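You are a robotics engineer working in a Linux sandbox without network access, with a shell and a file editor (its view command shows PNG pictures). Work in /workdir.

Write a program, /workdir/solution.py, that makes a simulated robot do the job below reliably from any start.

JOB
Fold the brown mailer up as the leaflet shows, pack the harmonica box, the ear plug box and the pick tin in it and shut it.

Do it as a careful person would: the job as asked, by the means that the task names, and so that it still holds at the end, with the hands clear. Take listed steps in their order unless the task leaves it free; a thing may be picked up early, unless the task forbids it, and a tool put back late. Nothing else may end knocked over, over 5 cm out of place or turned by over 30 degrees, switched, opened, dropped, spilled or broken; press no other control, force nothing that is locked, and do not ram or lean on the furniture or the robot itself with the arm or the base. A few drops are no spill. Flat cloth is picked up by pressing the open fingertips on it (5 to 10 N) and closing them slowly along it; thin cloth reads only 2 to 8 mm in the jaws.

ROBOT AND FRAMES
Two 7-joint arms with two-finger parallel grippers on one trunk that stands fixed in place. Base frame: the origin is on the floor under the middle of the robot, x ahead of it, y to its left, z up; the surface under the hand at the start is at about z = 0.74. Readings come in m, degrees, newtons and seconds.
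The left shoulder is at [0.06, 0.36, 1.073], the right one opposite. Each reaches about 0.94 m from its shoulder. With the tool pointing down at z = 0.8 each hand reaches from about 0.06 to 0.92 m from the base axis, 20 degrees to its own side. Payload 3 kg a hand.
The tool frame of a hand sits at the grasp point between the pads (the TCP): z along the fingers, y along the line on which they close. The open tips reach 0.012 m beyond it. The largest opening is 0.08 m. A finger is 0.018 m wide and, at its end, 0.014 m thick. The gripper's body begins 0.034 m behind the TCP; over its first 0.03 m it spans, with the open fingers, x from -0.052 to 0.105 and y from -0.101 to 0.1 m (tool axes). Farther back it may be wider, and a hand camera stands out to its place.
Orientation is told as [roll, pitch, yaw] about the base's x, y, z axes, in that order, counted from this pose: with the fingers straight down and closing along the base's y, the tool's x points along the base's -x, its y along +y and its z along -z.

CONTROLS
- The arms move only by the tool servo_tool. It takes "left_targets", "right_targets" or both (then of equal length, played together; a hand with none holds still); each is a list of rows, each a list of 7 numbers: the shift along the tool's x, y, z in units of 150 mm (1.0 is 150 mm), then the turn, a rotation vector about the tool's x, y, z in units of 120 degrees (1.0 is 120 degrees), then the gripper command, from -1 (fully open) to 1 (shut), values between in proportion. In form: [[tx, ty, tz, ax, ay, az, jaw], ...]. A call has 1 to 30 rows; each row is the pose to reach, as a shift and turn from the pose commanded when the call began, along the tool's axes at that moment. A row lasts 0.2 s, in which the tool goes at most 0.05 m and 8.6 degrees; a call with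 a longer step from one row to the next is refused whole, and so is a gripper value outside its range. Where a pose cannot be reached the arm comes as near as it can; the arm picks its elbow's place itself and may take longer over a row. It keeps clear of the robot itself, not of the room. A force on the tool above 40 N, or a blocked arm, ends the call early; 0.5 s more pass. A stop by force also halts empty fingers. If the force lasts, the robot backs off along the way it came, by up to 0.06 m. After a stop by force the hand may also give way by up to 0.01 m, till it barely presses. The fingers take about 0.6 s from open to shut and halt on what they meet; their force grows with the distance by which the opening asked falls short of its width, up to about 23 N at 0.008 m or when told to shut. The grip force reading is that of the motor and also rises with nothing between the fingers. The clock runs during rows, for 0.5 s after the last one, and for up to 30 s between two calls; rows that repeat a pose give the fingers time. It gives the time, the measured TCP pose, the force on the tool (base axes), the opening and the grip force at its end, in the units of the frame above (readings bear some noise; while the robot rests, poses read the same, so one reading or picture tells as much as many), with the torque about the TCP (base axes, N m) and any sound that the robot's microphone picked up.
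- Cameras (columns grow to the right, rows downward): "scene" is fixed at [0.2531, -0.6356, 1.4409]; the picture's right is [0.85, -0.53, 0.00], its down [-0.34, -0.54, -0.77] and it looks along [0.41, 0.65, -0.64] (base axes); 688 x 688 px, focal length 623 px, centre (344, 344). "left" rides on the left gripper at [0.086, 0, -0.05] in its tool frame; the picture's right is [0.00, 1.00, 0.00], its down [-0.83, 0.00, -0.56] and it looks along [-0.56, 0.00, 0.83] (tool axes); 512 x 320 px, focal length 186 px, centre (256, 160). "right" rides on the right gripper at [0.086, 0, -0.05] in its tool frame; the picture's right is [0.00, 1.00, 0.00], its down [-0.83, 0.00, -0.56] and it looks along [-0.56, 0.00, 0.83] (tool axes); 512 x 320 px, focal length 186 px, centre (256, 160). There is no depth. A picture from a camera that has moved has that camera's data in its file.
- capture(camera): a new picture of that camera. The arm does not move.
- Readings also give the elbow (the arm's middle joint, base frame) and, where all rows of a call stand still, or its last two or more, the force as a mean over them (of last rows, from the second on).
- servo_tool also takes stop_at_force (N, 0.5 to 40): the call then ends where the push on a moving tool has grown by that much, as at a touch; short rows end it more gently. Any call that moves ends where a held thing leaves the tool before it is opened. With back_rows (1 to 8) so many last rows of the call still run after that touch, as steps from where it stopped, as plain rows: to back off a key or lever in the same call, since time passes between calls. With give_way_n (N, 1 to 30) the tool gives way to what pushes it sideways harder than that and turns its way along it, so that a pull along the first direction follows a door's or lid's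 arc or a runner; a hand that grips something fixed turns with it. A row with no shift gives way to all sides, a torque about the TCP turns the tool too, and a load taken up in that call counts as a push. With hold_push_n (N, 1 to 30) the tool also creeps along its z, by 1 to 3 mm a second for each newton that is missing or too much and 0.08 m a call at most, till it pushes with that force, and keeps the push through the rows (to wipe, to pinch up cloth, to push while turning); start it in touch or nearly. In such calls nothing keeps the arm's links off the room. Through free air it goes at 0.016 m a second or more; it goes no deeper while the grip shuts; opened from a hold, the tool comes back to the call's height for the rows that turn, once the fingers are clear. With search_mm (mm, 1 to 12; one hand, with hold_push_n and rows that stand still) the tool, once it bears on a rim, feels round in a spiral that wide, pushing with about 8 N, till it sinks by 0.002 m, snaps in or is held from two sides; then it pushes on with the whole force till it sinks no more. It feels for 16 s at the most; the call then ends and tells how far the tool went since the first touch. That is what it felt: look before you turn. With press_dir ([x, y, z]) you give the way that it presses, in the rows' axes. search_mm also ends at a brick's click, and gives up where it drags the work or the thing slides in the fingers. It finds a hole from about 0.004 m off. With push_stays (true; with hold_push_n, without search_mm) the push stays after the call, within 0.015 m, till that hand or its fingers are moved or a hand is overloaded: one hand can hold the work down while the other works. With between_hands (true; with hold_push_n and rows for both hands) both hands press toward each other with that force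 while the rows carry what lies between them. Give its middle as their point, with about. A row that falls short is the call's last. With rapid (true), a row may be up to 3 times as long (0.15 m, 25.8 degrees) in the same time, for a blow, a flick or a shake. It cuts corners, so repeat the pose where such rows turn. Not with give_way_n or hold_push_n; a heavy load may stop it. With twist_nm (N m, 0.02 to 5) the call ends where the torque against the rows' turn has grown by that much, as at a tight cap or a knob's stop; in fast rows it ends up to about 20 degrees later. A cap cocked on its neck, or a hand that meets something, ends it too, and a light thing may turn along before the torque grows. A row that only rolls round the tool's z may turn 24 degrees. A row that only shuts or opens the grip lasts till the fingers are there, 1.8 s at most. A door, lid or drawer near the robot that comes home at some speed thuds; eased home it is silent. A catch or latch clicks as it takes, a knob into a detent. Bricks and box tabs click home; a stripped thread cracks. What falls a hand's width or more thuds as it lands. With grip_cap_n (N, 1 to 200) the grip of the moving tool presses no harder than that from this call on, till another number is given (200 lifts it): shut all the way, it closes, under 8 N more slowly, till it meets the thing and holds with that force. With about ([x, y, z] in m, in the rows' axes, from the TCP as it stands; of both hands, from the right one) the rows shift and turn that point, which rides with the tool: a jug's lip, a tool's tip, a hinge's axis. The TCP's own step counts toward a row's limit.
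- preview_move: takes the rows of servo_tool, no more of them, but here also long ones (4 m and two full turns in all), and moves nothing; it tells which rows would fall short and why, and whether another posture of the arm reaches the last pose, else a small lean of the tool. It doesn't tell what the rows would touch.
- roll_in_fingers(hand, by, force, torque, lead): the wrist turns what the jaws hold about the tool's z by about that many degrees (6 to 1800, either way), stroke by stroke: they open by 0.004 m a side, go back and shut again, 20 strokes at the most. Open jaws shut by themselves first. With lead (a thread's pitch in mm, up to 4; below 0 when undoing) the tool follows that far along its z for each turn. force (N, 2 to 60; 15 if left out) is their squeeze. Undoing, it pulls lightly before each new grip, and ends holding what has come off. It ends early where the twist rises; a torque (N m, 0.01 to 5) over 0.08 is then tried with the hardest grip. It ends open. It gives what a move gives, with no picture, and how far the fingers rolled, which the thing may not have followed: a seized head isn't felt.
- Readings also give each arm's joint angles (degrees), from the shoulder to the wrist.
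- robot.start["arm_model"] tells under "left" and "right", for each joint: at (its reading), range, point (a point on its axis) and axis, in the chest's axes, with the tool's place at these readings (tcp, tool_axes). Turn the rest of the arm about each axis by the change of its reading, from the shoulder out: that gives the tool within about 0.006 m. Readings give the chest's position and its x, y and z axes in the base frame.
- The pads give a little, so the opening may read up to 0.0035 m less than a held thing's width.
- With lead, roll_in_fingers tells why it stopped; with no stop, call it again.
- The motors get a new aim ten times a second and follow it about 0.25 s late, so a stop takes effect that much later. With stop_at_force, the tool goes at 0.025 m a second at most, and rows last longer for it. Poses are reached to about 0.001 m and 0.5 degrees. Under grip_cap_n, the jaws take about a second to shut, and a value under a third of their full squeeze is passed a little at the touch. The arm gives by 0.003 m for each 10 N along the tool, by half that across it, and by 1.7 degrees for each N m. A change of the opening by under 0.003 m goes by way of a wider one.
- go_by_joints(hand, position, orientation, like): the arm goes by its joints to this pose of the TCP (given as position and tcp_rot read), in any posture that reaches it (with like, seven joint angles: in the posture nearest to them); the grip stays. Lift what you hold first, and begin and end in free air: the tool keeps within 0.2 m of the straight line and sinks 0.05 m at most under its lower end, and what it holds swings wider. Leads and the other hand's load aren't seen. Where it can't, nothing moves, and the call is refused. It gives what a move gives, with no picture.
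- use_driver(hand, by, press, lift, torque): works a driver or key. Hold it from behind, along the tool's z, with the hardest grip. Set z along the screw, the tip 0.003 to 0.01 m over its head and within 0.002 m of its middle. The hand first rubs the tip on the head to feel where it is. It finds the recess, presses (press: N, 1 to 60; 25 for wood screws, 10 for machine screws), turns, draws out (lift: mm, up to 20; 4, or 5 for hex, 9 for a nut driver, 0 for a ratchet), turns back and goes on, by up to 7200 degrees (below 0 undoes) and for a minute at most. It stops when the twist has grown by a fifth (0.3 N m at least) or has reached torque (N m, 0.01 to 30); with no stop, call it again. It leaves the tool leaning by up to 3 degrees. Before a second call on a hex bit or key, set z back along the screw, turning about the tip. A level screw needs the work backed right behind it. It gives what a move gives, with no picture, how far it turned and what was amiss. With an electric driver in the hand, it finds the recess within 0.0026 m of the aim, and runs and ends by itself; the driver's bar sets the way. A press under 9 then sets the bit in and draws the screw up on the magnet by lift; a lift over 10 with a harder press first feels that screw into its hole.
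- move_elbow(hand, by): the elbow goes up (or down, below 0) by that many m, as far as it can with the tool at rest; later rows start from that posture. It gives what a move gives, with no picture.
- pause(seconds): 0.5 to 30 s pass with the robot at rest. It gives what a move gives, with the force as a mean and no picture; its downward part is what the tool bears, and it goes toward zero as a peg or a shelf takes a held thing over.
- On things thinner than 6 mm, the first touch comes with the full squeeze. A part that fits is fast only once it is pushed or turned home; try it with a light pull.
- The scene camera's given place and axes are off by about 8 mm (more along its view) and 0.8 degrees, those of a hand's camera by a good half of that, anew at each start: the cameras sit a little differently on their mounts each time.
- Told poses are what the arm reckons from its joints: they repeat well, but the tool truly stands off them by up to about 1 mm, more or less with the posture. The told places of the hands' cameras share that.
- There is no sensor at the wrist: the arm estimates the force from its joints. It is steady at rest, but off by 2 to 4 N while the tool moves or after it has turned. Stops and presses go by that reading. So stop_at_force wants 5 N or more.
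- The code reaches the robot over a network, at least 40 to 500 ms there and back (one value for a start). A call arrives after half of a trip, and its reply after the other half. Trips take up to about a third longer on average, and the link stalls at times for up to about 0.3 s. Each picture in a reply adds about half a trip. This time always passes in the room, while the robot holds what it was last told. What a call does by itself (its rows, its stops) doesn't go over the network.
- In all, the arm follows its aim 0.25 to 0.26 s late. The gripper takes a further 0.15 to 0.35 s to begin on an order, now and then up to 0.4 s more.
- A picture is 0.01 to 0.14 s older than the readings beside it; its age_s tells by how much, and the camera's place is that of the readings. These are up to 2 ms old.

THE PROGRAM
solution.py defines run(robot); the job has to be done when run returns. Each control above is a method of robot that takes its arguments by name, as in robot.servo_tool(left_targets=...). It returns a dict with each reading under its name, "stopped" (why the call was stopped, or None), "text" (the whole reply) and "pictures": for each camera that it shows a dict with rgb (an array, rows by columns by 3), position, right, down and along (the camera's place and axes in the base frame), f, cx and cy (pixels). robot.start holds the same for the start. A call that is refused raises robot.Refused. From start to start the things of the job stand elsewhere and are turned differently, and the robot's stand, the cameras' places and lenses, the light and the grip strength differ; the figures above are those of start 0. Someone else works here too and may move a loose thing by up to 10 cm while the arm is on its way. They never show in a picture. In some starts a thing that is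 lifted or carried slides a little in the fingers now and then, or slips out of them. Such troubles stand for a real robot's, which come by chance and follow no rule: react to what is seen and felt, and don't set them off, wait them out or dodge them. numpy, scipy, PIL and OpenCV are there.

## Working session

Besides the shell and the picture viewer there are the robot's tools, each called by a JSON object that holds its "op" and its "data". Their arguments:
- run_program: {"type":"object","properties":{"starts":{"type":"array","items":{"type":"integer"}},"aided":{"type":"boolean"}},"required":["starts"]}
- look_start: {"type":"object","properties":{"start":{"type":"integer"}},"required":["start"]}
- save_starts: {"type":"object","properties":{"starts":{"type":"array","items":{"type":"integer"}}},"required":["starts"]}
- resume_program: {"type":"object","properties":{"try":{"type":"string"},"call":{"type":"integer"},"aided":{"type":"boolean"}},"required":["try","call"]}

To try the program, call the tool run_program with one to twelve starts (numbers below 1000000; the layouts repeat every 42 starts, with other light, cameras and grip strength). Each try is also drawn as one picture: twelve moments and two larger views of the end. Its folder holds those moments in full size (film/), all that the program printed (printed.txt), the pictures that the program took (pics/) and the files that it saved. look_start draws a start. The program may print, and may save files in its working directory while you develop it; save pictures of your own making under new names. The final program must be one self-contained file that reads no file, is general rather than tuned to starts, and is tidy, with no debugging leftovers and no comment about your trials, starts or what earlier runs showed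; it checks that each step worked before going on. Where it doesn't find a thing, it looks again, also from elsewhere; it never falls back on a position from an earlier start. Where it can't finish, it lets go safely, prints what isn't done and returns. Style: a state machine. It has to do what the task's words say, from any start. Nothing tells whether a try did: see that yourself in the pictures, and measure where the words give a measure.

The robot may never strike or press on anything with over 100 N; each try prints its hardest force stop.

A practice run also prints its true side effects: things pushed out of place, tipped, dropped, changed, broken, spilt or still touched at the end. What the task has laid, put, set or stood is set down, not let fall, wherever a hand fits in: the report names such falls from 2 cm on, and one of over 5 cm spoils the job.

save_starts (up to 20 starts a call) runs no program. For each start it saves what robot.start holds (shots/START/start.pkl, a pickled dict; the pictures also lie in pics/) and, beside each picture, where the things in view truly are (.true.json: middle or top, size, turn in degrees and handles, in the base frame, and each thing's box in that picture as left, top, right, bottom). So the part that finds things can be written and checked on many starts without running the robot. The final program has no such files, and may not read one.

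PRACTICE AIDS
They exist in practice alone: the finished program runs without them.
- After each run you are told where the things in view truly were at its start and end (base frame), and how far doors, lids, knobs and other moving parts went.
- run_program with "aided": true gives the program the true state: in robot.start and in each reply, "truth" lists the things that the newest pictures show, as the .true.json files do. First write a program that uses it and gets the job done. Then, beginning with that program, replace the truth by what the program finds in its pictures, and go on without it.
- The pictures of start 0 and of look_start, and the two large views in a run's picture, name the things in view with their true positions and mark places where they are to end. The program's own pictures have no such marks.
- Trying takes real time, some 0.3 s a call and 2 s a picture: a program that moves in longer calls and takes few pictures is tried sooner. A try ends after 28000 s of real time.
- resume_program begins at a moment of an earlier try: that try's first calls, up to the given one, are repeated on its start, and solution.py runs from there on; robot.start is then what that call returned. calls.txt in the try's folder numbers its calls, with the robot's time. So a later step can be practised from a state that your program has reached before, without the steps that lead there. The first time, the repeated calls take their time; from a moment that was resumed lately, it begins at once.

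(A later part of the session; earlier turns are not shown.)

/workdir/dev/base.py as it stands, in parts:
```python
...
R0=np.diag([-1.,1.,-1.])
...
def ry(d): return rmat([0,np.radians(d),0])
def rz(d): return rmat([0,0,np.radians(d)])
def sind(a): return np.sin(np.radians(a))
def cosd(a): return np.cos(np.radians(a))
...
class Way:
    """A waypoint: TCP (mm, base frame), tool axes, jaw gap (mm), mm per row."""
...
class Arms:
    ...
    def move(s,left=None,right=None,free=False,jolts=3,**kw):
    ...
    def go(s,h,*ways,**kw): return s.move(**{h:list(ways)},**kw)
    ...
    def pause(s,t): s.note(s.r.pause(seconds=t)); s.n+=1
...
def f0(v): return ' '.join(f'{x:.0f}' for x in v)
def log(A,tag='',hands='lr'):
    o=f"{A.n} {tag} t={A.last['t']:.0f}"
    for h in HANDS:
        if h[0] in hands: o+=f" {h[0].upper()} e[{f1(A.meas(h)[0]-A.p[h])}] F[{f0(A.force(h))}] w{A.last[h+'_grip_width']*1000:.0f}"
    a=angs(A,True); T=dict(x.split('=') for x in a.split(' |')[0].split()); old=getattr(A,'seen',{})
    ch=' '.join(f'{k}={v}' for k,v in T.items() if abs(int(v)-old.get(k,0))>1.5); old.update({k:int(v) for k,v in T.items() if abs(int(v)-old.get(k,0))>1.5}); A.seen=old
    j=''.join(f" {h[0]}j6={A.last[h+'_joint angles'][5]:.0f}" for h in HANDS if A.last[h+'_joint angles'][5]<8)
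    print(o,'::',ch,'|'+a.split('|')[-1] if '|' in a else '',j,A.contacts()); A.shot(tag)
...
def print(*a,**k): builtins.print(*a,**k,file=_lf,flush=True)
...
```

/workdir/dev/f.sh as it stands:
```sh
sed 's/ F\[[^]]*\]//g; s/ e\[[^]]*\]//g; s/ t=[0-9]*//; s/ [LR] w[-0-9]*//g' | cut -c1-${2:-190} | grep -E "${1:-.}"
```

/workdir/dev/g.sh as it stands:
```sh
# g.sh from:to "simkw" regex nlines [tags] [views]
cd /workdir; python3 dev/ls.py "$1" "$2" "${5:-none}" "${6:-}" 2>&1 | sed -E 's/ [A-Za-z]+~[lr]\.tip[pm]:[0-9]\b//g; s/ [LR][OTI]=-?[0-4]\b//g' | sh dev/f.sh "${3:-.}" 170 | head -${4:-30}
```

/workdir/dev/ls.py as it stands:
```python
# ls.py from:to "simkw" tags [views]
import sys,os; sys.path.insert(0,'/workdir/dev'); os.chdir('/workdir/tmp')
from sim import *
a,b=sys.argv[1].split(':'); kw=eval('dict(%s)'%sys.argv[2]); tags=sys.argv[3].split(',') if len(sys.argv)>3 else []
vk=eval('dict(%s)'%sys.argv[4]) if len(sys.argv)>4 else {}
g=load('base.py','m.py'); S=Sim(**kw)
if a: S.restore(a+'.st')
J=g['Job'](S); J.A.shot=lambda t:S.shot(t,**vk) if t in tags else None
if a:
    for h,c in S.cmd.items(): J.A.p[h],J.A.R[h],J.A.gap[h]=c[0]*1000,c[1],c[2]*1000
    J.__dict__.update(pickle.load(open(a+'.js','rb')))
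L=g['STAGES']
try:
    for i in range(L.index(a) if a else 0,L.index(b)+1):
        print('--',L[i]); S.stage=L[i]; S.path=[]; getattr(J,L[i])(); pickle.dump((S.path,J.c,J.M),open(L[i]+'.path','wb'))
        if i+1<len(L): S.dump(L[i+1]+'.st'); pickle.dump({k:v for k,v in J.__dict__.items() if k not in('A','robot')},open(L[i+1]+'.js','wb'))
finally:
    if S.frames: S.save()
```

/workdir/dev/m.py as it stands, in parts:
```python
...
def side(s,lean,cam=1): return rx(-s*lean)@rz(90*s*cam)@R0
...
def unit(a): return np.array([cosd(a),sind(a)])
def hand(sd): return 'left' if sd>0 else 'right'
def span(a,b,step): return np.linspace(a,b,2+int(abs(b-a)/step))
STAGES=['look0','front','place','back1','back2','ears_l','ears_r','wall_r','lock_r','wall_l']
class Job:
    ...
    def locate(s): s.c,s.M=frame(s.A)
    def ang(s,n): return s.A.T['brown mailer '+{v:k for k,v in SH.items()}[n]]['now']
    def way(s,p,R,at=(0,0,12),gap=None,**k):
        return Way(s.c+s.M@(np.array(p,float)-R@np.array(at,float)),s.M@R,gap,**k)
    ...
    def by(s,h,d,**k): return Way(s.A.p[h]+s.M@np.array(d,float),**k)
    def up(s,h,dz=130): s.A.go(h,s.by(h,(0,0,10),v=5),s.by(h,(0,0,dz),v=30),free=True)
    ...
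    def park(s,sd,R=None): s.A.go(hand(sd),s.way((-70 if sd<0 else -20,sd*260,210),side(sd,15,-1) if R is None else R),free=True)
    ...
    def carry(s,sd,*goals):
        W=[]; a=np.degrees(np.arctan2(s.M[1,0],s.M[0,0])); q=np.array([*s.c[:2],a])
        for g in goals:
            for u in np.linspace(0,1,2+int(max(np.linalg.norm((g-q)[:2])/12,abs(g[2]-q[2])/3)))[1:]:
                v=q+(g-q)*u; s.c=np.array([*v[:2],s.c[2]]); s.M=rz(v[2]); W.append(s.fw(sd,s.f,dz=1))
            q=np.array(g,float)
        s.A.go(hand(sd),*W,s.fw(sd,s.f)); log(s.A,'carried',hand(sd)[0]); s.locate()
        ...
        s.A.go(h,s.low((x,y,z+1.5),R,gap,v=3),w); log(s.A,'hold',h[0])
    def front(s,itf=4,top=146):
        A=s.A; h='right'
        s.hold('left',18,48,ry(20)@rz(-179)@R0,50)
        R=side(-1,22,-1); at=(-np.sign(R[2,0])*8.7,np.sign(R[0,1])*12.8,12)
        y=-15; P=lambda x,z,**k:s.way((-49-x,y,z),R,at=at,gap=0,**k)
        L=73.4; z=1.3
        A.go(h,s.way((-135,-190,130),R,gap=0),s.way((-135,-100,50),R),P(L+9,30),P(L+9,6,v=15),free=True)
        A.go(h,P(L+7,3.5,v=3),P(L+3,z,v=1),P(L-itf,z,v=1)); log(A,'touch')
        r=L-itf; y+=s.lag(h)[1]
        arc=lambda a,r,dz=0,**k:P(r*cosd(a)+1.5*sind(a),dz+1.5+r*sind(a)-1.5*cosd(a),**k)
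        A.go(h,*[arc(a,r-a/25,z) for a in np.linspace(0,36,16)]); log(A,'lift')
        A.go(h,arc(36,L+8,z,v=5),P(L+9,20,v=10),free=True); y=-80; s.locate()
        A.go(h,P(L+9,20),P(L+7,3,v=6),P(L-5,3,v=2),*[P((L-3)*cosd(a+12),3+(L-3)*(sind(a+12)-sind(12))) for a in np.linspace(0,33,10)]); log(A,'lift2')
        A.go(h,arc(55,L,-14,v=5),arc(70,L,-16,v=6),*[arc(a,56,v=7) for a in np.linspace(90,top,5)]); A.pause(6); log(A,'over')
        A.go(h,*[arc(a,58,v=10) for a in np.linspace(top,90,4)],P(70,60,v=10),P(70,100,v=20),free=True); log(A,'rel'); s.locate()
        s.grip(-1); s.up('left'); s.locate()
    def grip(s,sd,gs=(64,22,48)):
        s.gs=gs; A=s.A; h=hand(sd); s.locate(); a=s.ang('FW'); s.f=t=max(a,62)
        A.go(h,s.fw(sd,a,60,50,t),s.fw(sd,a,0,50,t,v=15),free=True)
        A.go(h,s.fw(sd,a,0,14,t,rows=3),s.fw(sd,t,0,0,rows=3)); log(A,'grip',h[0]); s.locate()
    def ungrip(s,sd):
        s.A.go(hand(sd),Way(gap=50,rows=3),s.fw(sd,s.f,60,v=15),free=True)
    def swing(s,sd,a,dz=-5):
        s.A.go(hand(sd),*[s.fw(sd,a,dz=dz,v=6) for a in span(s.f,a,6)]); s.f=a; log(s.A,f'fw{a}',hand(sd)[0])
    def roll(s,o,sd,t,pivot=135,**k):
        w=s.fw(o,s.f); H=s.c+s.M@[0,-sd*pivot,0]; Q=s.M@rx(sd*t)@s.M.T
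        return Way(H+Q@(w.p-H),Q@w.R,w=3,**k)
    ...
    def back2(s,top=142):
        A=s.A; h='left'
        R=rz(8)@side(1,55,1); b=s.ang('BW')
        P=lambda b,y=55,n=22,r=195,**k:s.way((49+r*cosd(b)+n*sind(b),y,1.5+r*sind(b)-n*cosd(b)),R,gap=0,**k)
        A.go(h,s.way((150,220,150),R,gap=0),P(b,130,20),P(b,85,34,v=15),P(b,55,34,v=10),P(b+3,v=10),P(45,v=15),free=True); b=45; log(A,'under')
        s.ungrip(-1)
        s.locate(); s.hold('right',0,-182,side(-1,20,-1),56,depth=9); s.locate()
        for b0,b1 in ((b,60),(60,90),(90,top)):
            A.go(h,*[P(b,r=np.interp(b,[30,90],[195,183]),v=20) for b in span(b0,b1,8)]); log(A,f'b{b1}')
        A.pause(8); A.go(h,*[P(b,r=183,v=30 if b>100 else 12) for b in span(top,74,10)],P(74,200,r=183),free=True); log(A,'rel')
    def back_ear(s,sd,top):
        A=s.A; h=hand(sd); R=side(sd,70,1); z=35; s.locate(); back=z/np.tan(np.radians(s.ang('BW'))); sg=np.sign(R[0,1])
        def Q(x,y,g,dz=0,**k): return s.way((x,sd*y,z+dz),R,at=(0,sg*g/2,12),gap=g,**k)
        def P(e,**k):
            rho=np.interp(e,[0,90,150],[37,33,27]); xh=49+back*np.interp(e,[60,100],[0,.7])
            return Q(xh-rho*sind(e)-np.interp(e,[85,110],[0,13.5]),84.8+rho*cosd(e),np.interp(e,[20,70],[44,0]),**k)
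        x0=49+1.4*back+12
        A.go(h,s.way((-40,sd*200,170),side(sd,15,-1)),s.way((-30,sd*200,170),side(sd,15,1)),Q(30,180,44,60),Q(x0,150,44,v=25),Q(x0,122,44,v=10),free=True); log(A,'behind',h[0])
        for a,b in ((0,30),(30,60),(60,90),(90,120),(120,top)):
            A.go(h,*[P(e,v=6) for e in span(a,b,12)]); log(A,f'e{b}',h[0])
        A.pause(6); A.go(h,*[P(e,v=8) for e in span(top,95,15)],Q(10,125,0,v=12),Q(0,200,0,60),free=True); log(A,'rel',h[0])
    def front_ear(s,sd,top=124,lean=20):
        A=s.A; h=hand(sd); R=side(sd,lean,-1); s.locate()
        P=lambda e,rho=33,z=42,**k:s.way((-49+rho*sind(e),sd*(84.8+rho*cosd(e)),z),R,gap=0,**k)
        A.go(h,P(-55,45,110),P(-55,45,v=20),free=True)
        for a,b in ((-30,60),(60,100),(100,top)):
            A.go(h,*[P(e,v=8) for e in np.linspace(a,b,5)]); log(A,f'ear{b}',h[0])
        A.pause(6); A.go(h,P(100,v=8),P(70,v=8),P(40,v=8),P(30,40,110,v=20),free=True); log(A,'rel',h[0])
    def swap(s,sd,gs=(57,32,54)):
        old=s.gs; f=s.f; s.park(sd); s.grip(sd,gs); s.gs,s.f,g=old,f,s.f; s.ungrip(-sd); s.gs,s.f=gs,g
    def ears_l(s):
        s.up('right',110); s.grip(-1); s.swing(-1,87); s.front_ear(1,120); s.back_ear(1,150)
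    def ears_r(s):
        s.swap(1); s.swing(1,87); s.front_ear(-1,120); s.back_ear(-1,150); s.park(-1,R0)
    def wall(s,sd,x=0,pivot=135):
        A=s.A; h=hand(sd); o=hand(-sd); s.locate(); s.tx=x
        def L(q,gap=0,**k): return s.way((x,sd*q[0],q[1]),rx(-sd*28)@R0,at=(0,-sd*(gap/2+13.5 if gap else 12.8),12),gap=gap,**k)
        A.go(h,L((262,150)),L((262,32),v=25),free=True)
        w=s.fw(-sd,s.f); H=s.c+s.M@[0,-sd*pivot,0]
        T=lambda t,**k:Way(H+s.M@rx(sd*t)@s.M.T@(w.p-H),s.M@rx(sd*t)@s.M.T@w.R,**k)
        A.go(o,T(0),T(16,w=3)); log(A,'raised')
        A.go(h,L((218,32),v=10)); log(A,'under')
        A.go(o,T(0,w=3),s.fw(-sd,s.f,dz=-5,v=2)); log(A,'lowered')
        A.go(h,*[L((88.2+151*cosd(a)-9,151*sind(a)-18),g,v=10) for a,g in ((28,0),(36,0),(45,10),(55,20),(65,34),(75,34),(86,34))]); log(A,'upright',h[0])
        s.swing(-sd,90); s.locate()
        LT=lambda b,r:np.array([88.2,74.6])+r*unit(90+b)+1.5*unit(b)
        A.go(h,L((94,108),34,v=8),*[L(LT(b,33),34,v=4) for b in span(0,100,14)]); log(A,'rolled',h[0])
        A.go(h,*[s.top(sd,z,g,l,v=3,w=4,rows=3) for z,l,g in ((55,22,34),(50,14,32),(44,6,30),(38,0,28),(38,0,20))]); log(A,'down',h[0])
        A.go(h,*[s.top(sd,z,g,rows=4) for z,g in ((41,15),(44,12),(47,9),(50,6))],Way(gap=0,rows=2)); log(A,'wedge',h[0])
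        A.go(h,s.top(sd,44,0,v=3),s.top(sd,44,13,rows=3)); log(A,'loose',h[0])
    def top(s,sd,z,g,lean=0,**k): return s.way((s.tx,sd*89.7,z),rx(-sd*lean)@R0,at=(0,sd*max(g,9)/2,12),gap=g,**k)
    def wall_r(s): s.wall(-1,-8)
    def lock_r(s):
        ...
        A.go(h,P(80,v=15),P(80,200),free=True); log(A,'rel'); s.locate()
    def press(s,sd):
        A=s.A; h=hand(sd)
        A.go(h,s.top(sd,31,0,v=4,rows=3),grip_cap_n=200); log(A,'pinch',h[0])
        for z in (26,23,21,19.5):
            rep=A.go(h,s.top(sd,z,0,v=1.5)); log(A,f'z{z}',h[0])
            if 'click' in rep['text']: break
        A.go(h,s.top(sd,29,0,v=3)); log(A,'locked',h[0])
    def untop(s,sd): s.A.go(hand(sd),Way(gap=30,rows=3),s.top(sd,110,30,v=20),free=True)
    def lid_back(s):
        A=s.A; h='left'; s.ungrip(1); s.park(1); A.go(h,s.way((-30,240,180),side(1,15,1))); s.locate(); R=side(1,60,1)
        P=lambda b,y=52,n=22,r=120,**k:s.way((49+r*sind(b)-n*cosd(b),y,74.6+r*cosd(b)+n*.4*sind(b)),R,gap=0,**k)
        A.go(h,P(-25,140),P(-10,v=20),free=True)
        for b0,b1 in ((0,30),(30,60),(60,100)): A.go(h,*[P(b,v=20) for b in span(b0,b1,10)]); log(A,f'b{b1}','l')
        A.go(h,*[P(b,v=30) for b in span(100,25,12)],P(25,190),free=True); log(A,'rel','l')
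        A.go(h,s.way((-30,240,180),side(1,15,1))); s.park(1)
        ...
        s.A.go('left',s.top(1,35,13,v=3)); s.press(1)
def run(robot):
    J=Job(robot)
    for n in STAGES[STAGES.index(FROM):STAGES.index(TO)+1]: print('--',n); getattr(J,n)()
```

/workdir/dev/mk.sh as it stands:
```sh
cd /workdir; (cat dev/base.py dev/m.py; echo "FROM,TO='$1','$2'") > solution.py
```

```bash
cd /workdir
python3 - <<'E'
s=open('dev/m.py').read()
s=s.replace("def front(s,itf=4,top=146)","def front(s,itf=4,top=120)").replace("np.linspace(90,top,5)]); A.pause(6)","np.linspace(90,top,5)]); A.pause(4)")
s=s.replace("A.pause(8); A.go(h,*[P(b,r=183,v=30 if b>100 else 12) for b in span(top,74,10)],P(74,200,r=183)","A.pause(3); A.go(h,*[P(b,r=183,v=30) for b in span(top,66,10)],P(66,200,r=183)")
a=s.index("    def back_ear(s"); b=s.index("    def front_ear(s")
s=s[:a]+"""    def back3(s,top=165):
        A=s.A; h='left'; s.locate(); Y=rz(-172)@R0
        def P(b,lean,r=58,**k): return s.way((49+r*cosd(b)+1.5*sind(b),20,1.5+r*sind(b)-1.5*cosd(b)),ry(lean)@Y,at=(-8.7,0,12),gap=0,**k)
        A.go(h,s.way((170,240,190),rz(-40)@R0),s.way((190,200,150),ry(10)@Y),s.way((180,20,62),ry(15)@Y),free=True); log(A,'behind')
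        A.go(h,P(90,20,v=20),P(110,20,v=10),P(135,5,v=8)); log(A,'b135')
        A.go(h,*[P(b,0,v=3) for b in span(140,top,6)]); A.pause(7); log(A,'over')
        A.go(h,P(135,0,v=8),P(110,15,v=12),P(90,20,v=12),s.way((150,20,80),ry(15)@Y,v=15),s.way((160,240,190),rz(-120)@R0),free=True); log(A,'rel')
    def back_ear(s,sd,top,wing=False):
        A=s.A; h=hand(sd); R=side(sd,70,1); s.locate(); sg=np.sign(R[0,1])
        z,yh,rr=(125,77.2,[52,46,38]) if wing else (35,84.8,[37,33,27]); back=z/np.tan(np.radians(s.ang('BW')))
        def Q(x,y,g,dz=0,**k): return s.way((x,sd*y,z+dz),R,at=(0,sg*g/2,12),gap=g,**k)
        def P(e,**k):
            rho=np.interp(e,[0,90,150],rr); xh=49+back*np.interp(e,[60,100],[0,.7])
            return Q(xh-rho*sind(e)-np.interp(e,[85,110],[0,13.5]),yh+rho*cosd(e),np.interp(e,[20,70],[44,0]),**k)
        x0=49+1.4*back+(12 if wing else 30); y0=yh+rr[0]
        A.go(h,s.way((-40,sd*220,190),side(sd,15,-1)),s.way((-30,sd*220,190),side(sd,15,1)),Q(30,190,44,60),Q(x0,y0+35,44,v=25),Q(x0,y0-5,44,v=10),free=True); log(A,'behind',h[0])
        for a,b in ((0,60),(60,120),(120,top)):
            A.go(h,*[P(e,v=8) for e in span(a,b,12)]); log(A,f'e{b}',h[0])
        A.pause(8 if wing else 5); A.go(h,*[P(e,v=10) for e in span(top,95,15)],Q(0,125,0,v=12),Q(-10,200,0,60),free=True); log(A,'rel',h[0])
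"""+s[b:]
a=s.index("    def ears_l(s):"); b=s.index("    def wall(s,sd")
s=s[:a]+"""    def ears_r(s):
        s.park(1); s.grip(1); s.up('right',110); s.swing(1,87); s.front_ear(-1,120); s.back_ear(-1,155)
    def ears_l(s):
        s.swap(-1); s.swing(-1,87); s.front_ear(1,120); s.back_ear(1,155)
    def nudge(s):
        A=s.A; h='left'; s.locate(); b=68; R=side(1,60,1)
        P=lambda b,y=55,n=22,r=183,**k:s.way((49+r*cosd(b)+n*sind(b),y,1.5+r*sind(b)-n*cosd(b)),R,gap=0,**k)
        A.go(h,P(b,200,35),P(b,n=35,v=25),free=True)
        A.go(h,*[P(b,v=12) for b in span(b,93,8)]); log(A,'pushed')
        A.go(h,P(88,v=3),P(80,v=15),P(80,200),free=True); log(A,'rel'); s.park(1,R0)
"""+s[b:]
a=s.index("    def wall_r(s):"); b=s.index("    def press(s,sd")
s=s[:a]+s[b:]
a=s.index("    def lid_back(s):"); b=s.index("def run(robot)")
s=s[:a]+"""    def lock(s,sd): s.A.go(hand(sd),s.top(sd,35,13,v=3)); s.press(sd); s.untop(sd)
    def wall_l(s): s.wall(1,-8); s.lock(1)
    def wall_r(s): s.swing(-1,87); s.swap(1,(50,35,55)); s.swing(1,87); s.park(-1,R0); s.wall(-1,-8,pivot=90); s.lock(-1)
    def wing_r(s): s.swing(1,87); s.back_ear(-1,165,True)
    def wing_l(s): s.swap(-1,(28,3,52)); s.swing(-1,87); s.back_ear(1,165,True)
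    def lid_back(s,top=-128,tilt=12):
        A=s.A; h='left'; s.locate(); H=np.array([49,1.5])+73.1*unit(86)
        def P(l,al=90,r=43,gap=None,**k):
            p=H+94.5*unit(90+l)+r*unit(al); return s.way((p[0],38,p[1]),ry(90-al)@side(1,22,-1),gap=gap,**k)
        A.go(h,s.way((0,240,260),side(1,15,0)),s.way((50,160,290),side(1,22,-1),gap=70),P(0,r=100),P(0,v=20),free=True)
        A.go(h,P(0,gap=0,rows=2)); log(A,'flap')
        for a,b in ((0,-45),(-45,-90),(-90,top)): A.go(h,*[P(l,v=15) for l in span(a,b,9)]); log(A,f'l{b}')
        A.go(h,P(top,90+tilt,w=4)); A.pause(6); log(A,'tilt')
        A.go(h,*[P(l,v=15) for l in span(top,-80,9)]); A.go(h,P(-80,gap=50,rows=2),P(-80,r=130,v=20),s.way((140,250,220),side(1,22,-1)),free=True); log(A,'rel')
    def turn(s): s.carry(-1,np.array([*(s.off+[510,200]),85])); s.ungrip(-1); s.A.go('right',s.by('right',(-60,0,90)),free=True)
    def item(s,name,x,y,long_x,base,grab=9):
        A=s.A; h='right'; t=A.T[name]; L,W,Ht={'harmonica box':(106,32,22),'ear plug box':(68,48,18),'pick tin':(61,37,17)}[name]
        c=np.array(t['centre'])*1000; a=np.degrees(np.arctan2(s.M[1,0],s.M[0,0])); R=rz((t['yaw']+45)%180-45)@R0
        T=lambda z,g=None,**k:Way([c[0],c[1],740+z+12],R,g,**k)
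        A.go(h,T(150,W+22),T(Ht+12),T(Ht-grab,v=8),free=True); A.go(h,T(Ht-grab,0,rows=2),T(Ht,v=5),T(150)); log(A,'picked','r')
        Rp=R0 if long_x else rz(-90)@R0; z=max(32,base+Ht-grab+1) if long_x else 42
        A.go(h,s.way((x,y,150),Rp),s.way((x,y,95),Rp),s.way((x,y,z),Rp,v=10)); log(A,'in','r')
        A.go(h,Way(gap=W+7,rows=3),s.way((x,y,60),Rp,v=10),s.way((x,y,150),Rp),free=True); log(A,'put','r')
        print(name,f0(s.M.T@(np.array(A.T[name]['centre'])*1000-s.c)))
    def pack(s):
        s.item('ear plug box',4,21,True,3); s.item('pick tin',4,-28,True,3); s.item('harmonica box',-8,0,False,21)
    def close(s):
        A=s.A; s.locate(); H=np.array([50,74.6])
        def Lp(l,lean,r=78,**k):
            p=H+r*unit(90+l)+1.5*unit(l); return s.way((p[0],0,p[1]),ry(lean)@R0,at=(8.7,0,12),gap=40,**k)
        Rp=lambda x,z,**k:s.way((x,0,z),ry(-70)@rz(180)@R0,at=(8.7,0,12),gap=40,**k)
        A.move(left=[s.way((200,0,220),ry(20)@R0),Lp(-100,65,150),Lp(-100,65,v=15)],right=[s.way((-150,0,150),ry(-20)@rz(90)@R0),Rp(-90,66),Rp(-58,66,v=8)],free=True); log(A,'ready')
        for a,b in ((-100,-45),(-45,0),(0,25),(25,42)): A.go('left',*[Lp(l,np.interp(l,[0,45],[70,45]),v=12) for l in span(a,b,8)]); log(A,f'l{b}')
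"""+s[b:]
s=s.replace("'back2','ears_l','ears_r','wall_r','lock_r','wall_l'","'back2','back3','ears_r','ears_l','nudge','wall_l','wall_r','wing_r','wing_l','lid_back','turn','pack','close'")
open('dev/m.py','w').write(s)
E
sh dev/g.sh :back3 "start=29" . 60 behind,b135,over "views=((90,0),(215,35)),span=.5" | tail -n 22
```

```text
12 over :: FW=118 | 538 136 741 y4 t0  FW~r.rootm:3
13 rel :: FW=67 | 538 135 741 y4 t0 
15 grip ::  | 538 135 741 y4 t0 
-- place
18 carried ::  | 480 261 742 y0 t1  NEAR-body/body:-19
-- back1
20 hold ::  | 479 261 742 y0 t1  
22 swung :: FW=36 BW=65 | 508 261 787 y-0 t66  
23 eased :: FW=49 BW=38 | 489 261 772 y-0 t38  
25 down :: FW=66 BW=25 | 479 262 742 y0 t1  
-- back2
27 under :: BW=46 LID=3 | 479 263 743 y0 t1  TF~l.rootp:3 LW~l.body:1
30 hold :: FW=60 BW=44 | 478 261 744 y-1 t1  TF~l.rootp:2
31 b60 :: BW=56 | 477 261 747 y-1 t3  TF~l.rootp:1
32 b90 :: BW=82 LID=8 | 475 261 746 y0 t3  RFE~RO:2 TF~l.rootp:2
33 b142 :: BW=134 | 472 261 742 y1 t0  RFE~RO:2 TF~l.rootp:3
35 rel :: BW=64 LID=-0 | 470 262 742 y2 t0  TF~l.rootp:1
-- back3
37 behind ::  | 470 262 742 y3 t0  
38 b135 :: BW=134 | 468 262 741 y3 t0  LID~l.blk:1
40 over :: FW=58 BW=153 LID=2 LBE=-12 RBE=-11 | 465 262 741 y4 t0  LBE~base:141 RBE~base:141 LBE~LO:24 RBE~RO:28
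41 rel :: FW=60 BW=82 LID=0 LBE=-1 RBE=-1 | 463 262 742 y5 t0  LBE~base:141 RBE~base:141 LBE~LO:24 RBE~RO:28 LID~l.blk:1
```

```bash
cd /workdir; ls; ls dev; wc -l dev/*.py; cat dev/g.sh; cat dev/mk.sh
```

```text
dev
pics
runs
shots
solution.py
start0
tmp
v
base.py
e1.py
e10.py
e11.py
e12.py
e13.py
e14.py
e15.py
e16.py
e17.py
e18.py
e19.py
e2.py
e20.py
e21.py
e22.py
e23.py
e3.py
e4.py
e5.py
e6.py
e7.py
e8.py
e9.py
f.sh
fitik.py
g.sh
j.py
k.py
last.sh
lay.py
ls.py
m.py
mk.sh
pics.py
sim.py
sweep.py
tools.py
  124 dev/base.py
   24 dev/e1.py
   44 dev/e10.py
   22 dev/e11.py
   27 dev/e12.py
   17 dev/e13.py
   28 dev/e14.py
   10 dev/e15.py
   10 dev/e16.py
   12 dev/e17.py
   21 dev/e18.py
   20 dev/e19.py
   35 dev/e2.py
    7 dev/e20.py
    9 dev/e21.py
   14 dev/e22.py
   21 dev/e23.py
   20 dev/e3.py
   71 dev/e4.py
   34 dev/e5.py
   12 dev/e6.py
   48 dev/e7.py
   14 dev/e8.py
   71 dev/e9.py
   25 dev/fitik.py
   81 dev/j.py
   61 dev/k.py
   17 dev/lay.py
   18 dev/ls.py
  198 dev/m.py
    8 dev/pics.py
  254 dev/sim.py
   18 dev/sweep.py
   35 dev/tools.py
 1430 total
# g.sh from:to "simkw" regex nlines [tags] [views]
cd /workdir; python3 dev/ls.py "$1" "$2" "${5:-none}" "${6:-}" 2>&1 | sed -E 's/ [A-Za-z]+~[lr]\.tip[pm]:[0-9]\b//g; s/ [LR][OTI]=-?[0-4]\b//g' | sh dev/f.sh "${3:-.}" 170 | head -${4:-30}
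cd /workdir; (cat dev/base.py dev/m.py; echo "FROM,TO='$1','$2'") > solution.py
```

```bash
cd /workdir; cat dev/base.py
```

```text
import numpy as np, pickle, re
from scipy.spatial.transform import Rotation as Rot
np.set_printoptions(precision=4,suppress=True,linewidth=200)
R0=np.diag([-1.,1.,-1.])
HANDS=('left','right')
def rot_of(rpy): return Rot.from_euler('xyz',rpy,degrees=True).as_matrix()@R0
def rpy_of(R): return Rot.from_matrix(R@R0.T).as_euler('xyz',degrees=True)
def rvec(R): return Rot.from_matrix(R).as_rotvec()
def rmat(v): return Rot.from_rotvec(v).as_matrix()
def rx(d): return rmat([np.radians(d),0,0])
def ry(d): return rmat([0,np.radians(d),0])
def rz(d): return rmat([0,0,np.radians(d)])
def sind(a): return np.sin(np.radians(a))
def cosd(a): return np.cos(np.radians(a))
MID_YAW={'left':-65.,'right':80.}
def split(h,R):
    z=-R[:,2]; a=np.cross([0,0,1],z); n=np.linalg.norm(a); tilt=a/n*np.arctan2(n,z[2]) if n>1e-9 else a
    Z=rmat(-tilt)@R@R0; yaw=np.degrees(np.arctan2(Z[1,0],Z[0,0]))
    return np.array([*np.degrees(tilt[:2]),(yaw-MID_YAW[h]+180)%360-180+MID_YAW[h]])
def join(o): return rmat(np.radians([o[0],o[1],0]))@rz(o[2])@R0
def turn(h,Ra,Rb):
    oa,ob=split(h,Ra),split(h,Rb); Rs=[join(oa+(ob-oa)*u) for u in np.linspace(0,1,5)]
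    return 4*max(np.degrees(np.linalg.norm(rvec(a.T@b))) for a,b in zip(Rs,Rs[1:]))
class Way:
    """A waypoint: TCP (mm, base frame), tool axes, jaw gap (mm), mm per row."""
    def __init__(s,p=None,R=None,gap=None,v=40.,w=8.,rows=1):
        s.p=None if p is None else np.array(p,float); s.R=R; s.gap=gap; s.v=v; s.w=w; s.rows=rows
class Arms:
    def __init__(s,robot):
        s.r=robot; s.last=dict(robot.start); s.p={}; s.R={}; s.gap={}; s.cov={}; s.T={}; s.n=0; s.con={}; s.shot=lambda tag:None
        for h in HANDS:
            s.sync(h); s.gap[h]=float(np.clip(s.last[h+'_grip_width']*1000,0,80))
        s.note(robot.start)
    def note(s,rep):
        s.last.update(rep)
        for x in rep.get('contacts','').replace(' box','').replace(' plug','').replace(' tin','').split():
            k,f=x.split(':'); s.con[k]=max(s.con.get(k,-99),float(f))
        for t in (rep.get('truth') or []): s.T[t['name']]=t
    def contacts(s): o=' '.join(f'{k}:{f:.0f}' for k,f in s.con.items()); s.con={}; return o
    def meas(s,h): return np.array(s.last[h+'_position'])*1000,rot_of(s.last[h+'_tcp_rot'])
    def force(s,h): return np.array(s.last[h+'_wrist_force'])
    NOISE=np.diag([.55**2]*3+[np.radians(.15)**2]*3)
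    def sync(s,h): s.p[h],s.R[h]=s.meas(h); s.cov[h]=2*s.NOISE
    def track(s,h,p,R,free):
        F=np.eye(6); F[:3,3:]=np.cross(np.eye(3),s.p[h]-p)
        s.cov[h]=F@s.cov[h]@F.T+s.NOISE*0.003; s.p[h],s.R[h]=p,R
        pm,Rm=s.meas(h); e=np.r_[pm-p,rvec(Rm@R.T)]
        if free and np.linalg.norm(e[:3])>2.5: print('RESYNC',h,f1(e[:3]),f0(s.force(h)),s.contacts()); s.sync(h)
        elif free:
            K=s.cov[h]@np.linalg.inv(s.cov[h]+s.NOISE); d=K@e
            s.p[h]=p+d[:3]; s.R[h]=rmat(d[3:])@R; s.cov[h]=(np.eye(6)-K)@s.cov[h]
    def rows(s,P):
        rows={h:[] for h in P}; cur={h:(s.p[h],s.R[h],s.gap[h]) for h in P}
        for i in range(max(len(x) for x in P.values())):
            nxt={}; k=1
            for h,x in P.items():
                w=x[i] if i<len(x) and x[i] is not None else Way()
                nxt[h]=tuple(c if n is None else n for c,n in zip(cur[h],(w.p,w.R,w.gap)))
                k=max(k,w.rows,int(np.ceil(max(np.linalg.norm(nxt[h][0]-cur[h][0])/w.v,turn(h,cur[h][1],nxt[h][1])/w.w)-1e-6)))
            for h in P:
                (p0,Ra,g0),(p1,Rb,g1)=cur[h],nxt[h]; oa,ob=split(h,Ra),split(h,Rb)
                rows[h]+=[(p0+(p1-p0)*j/k,join(oa+(ob-oa)*j/k),g1) for j in range(1,k+1)]
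            cur=nxt
        return rows
    def move(s,left=None,right=None,free=False,jolts=3,**kw):
        P={h:x for h,x in zip(HANDS,(left,right)) if x}
        rows=s.rows(P)
        while any(rows.values()):
            args={h+'_targets':[[*map(float,s.R[h].T@(p-s.p[h])/150),*map(float,np.degrees(rvec(s.R[h].T@R))/120),float(1-g/40)] for p,R,g in x[:30]] for h,x in rows.items()}
            rep=s.r.servo_tool(**args,**kw); s.note(rep); s.n+=1
            extra=[l for l in rep['text'].split('\n') if not l.startswith(('t:','left_','right_','chest','left joints','right joints','stops so far'))]
            if extra: print('NOTE',s.n,[e.replace('out of reach, approached as far as the arm can','OOR').replace('the force on the tool passed its limit at','').split('(the read')[0][:110] for e in extra])
            if 'out of reach' in rep['text']:
                if max(map(float,re.findall(r'short by ([\d.]+) m',rep['text'])))>.004: raise SystemExit
            if not rep['stopped']:
                for h,x in rows.items():
                    p,R,s.gap[h]=x[:30][-1]; s.track(h,p,R,free)
                rows={h:x[30:] for h,x in rows.items()}; continue
            jolts-=1
            if jolts<0: print('BLOCKED',s.contacts()); s.shot('X'); raise SystemExit
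            k=max(0,int(re.search(r'row (\d+)',rep['stopped'])[1])-2)
            rest={h:rows[h][k:] if h in rows else [(s.p[h],s.R[h],s.gap[h])] for h in HANDS}
            for h in (HANDS if 'force' in rep['stopped'] else rows): s.sync(h)
            act=[h for h in HANDS if h in rows or np.linalg.norm(rest[h][0][0]-s.p[h])>1.5]
            back=s.rows({h:[Way(*rest[h][0],v=1.2,w=1)] for h in act}); n=max(map(len,rest.values()))
            rows={h:back[h]+(rest[h]+rest[h][-1:]*n)[1:n] for h in act}
        return rep
    def go(s,h,*ways,**kw): return s.move(**{h:list(ways)},**kw)
    def swing_to(s,h,w,like):
        s.note(s.r.go_by_joints(hand=h,position=(w.p/1000).tolist(),orientation=rpy_of(w.R).tolist(),like=list(map(float,like)))); s.n+=1; s.sync(h)
    def snap(s,cam,name=None):
        rep=s.r.capture(camera=cam); s.note(rep); s.n+=1
        return rep['pictures'][cam]
    def pause(s,t): s.note(s.r.pause(seconds=t)); s.n+=1
SH={'front wall':'FW','back wall':'BW','lid':'LID','tuck flap':'TF','left front ear':'LFE','left back ear':'LBE','right front ear':'RFE','right back ear':'RBE','left outer wall':'LO','left wall top':'LT','left inner wall':'LI','right outer wall':'RO','right wall top':'RT','right inner wall':'RI','left lid wing':'LW','right lid wing':'RW'}
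def angs(A,allz=False):
    T={t['name']:t for t in A.last.get('truth',[])}
    o=' '.join(f"{v}={T['brown mailer '+k]['now']:.0f}" for k,v in SH.items() if 'brown mailer '+k in T and (allz or abs(T['brown mailer '+k]['now'])>1.5))
    m=T.get('brown mailer')
    return o+(f" | {m['centre'][0]*1000:.0f} {m['centre'][1]*1000:.0f} {m['centre'][2]*1000:.0f} y{m['yaw']+90:.0f} t{m['tilt']}" if m else '')
def frame(A):
    c=np.array(A.T['brown mailer']['centre'])*1000; c[2]=740
    return c,rz(A.T['brown mailer']['yaw']+90)
def f1(v): return ' '.join(f'{x:.1f}' for x in v)
def f0(v): return ' '.join(f'{x:.0f}' for x in v)
def log(A,tag='',hands='lr'):
    o=f"{A.n} {tag} t={A.last['t']:.0f}"
    for h in HANDS:
        if h[0] in hands: o+=f" {h[0].upper()} e[{f1(A.meas(h)[0]-A.p[h])}] F[{f0(A.force(h))}] w{A.last[h+'_grip_width']*1000:.0f}"
    a=angs(A,True); T=dict(x.split('=') for x in a.split(' |')[0].split()); old=getattr(A,'seen',{})
    ch=' '.join(f'{k}={v}' for k,v in T.items() if abs(int(v)-old.get(k,0))>1.5); old.update({k:int(v) for k,v in T.items() if abs(int(v)-old.get(k,0))>1.5}); A.seen=old
    j=''.join(f" {h[0]}j6={A.last[h+'_joint angles'][5]:.0f}" for h in HANDS if A.last[h+'_joint angles'][5]<8)
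    print(o,'::',ch,'|'+a.split('|')[-1] if '|' in a else '',j,A.contacts()); A.shot(tag)
import builtins
_lf=open('log.txt','w')
def print(*a,**k): builtins.print(*a,**k,file=_lf,flush=True)
class Rec:
    def __init__(s,r): s._r=r; s.start=r.start; s.Refused=r.Refused; s._f=open('rec.pkl','wb'); s._w('start',{},r.start)
    def _w(s,n,k,rep): pickle.dump((n,k,{a:b for a,b in rep.items() if a!='pictures'}),s._f); s._f.flush()
    def __getattr__(s,n):
        def f(**k):
            rep=getattr(s._r,n)(**k); s._w(n,k,rep); return rep
        return f
def campose(p,R): return np.array(p)-R@np.array([86,0,-50.])
```

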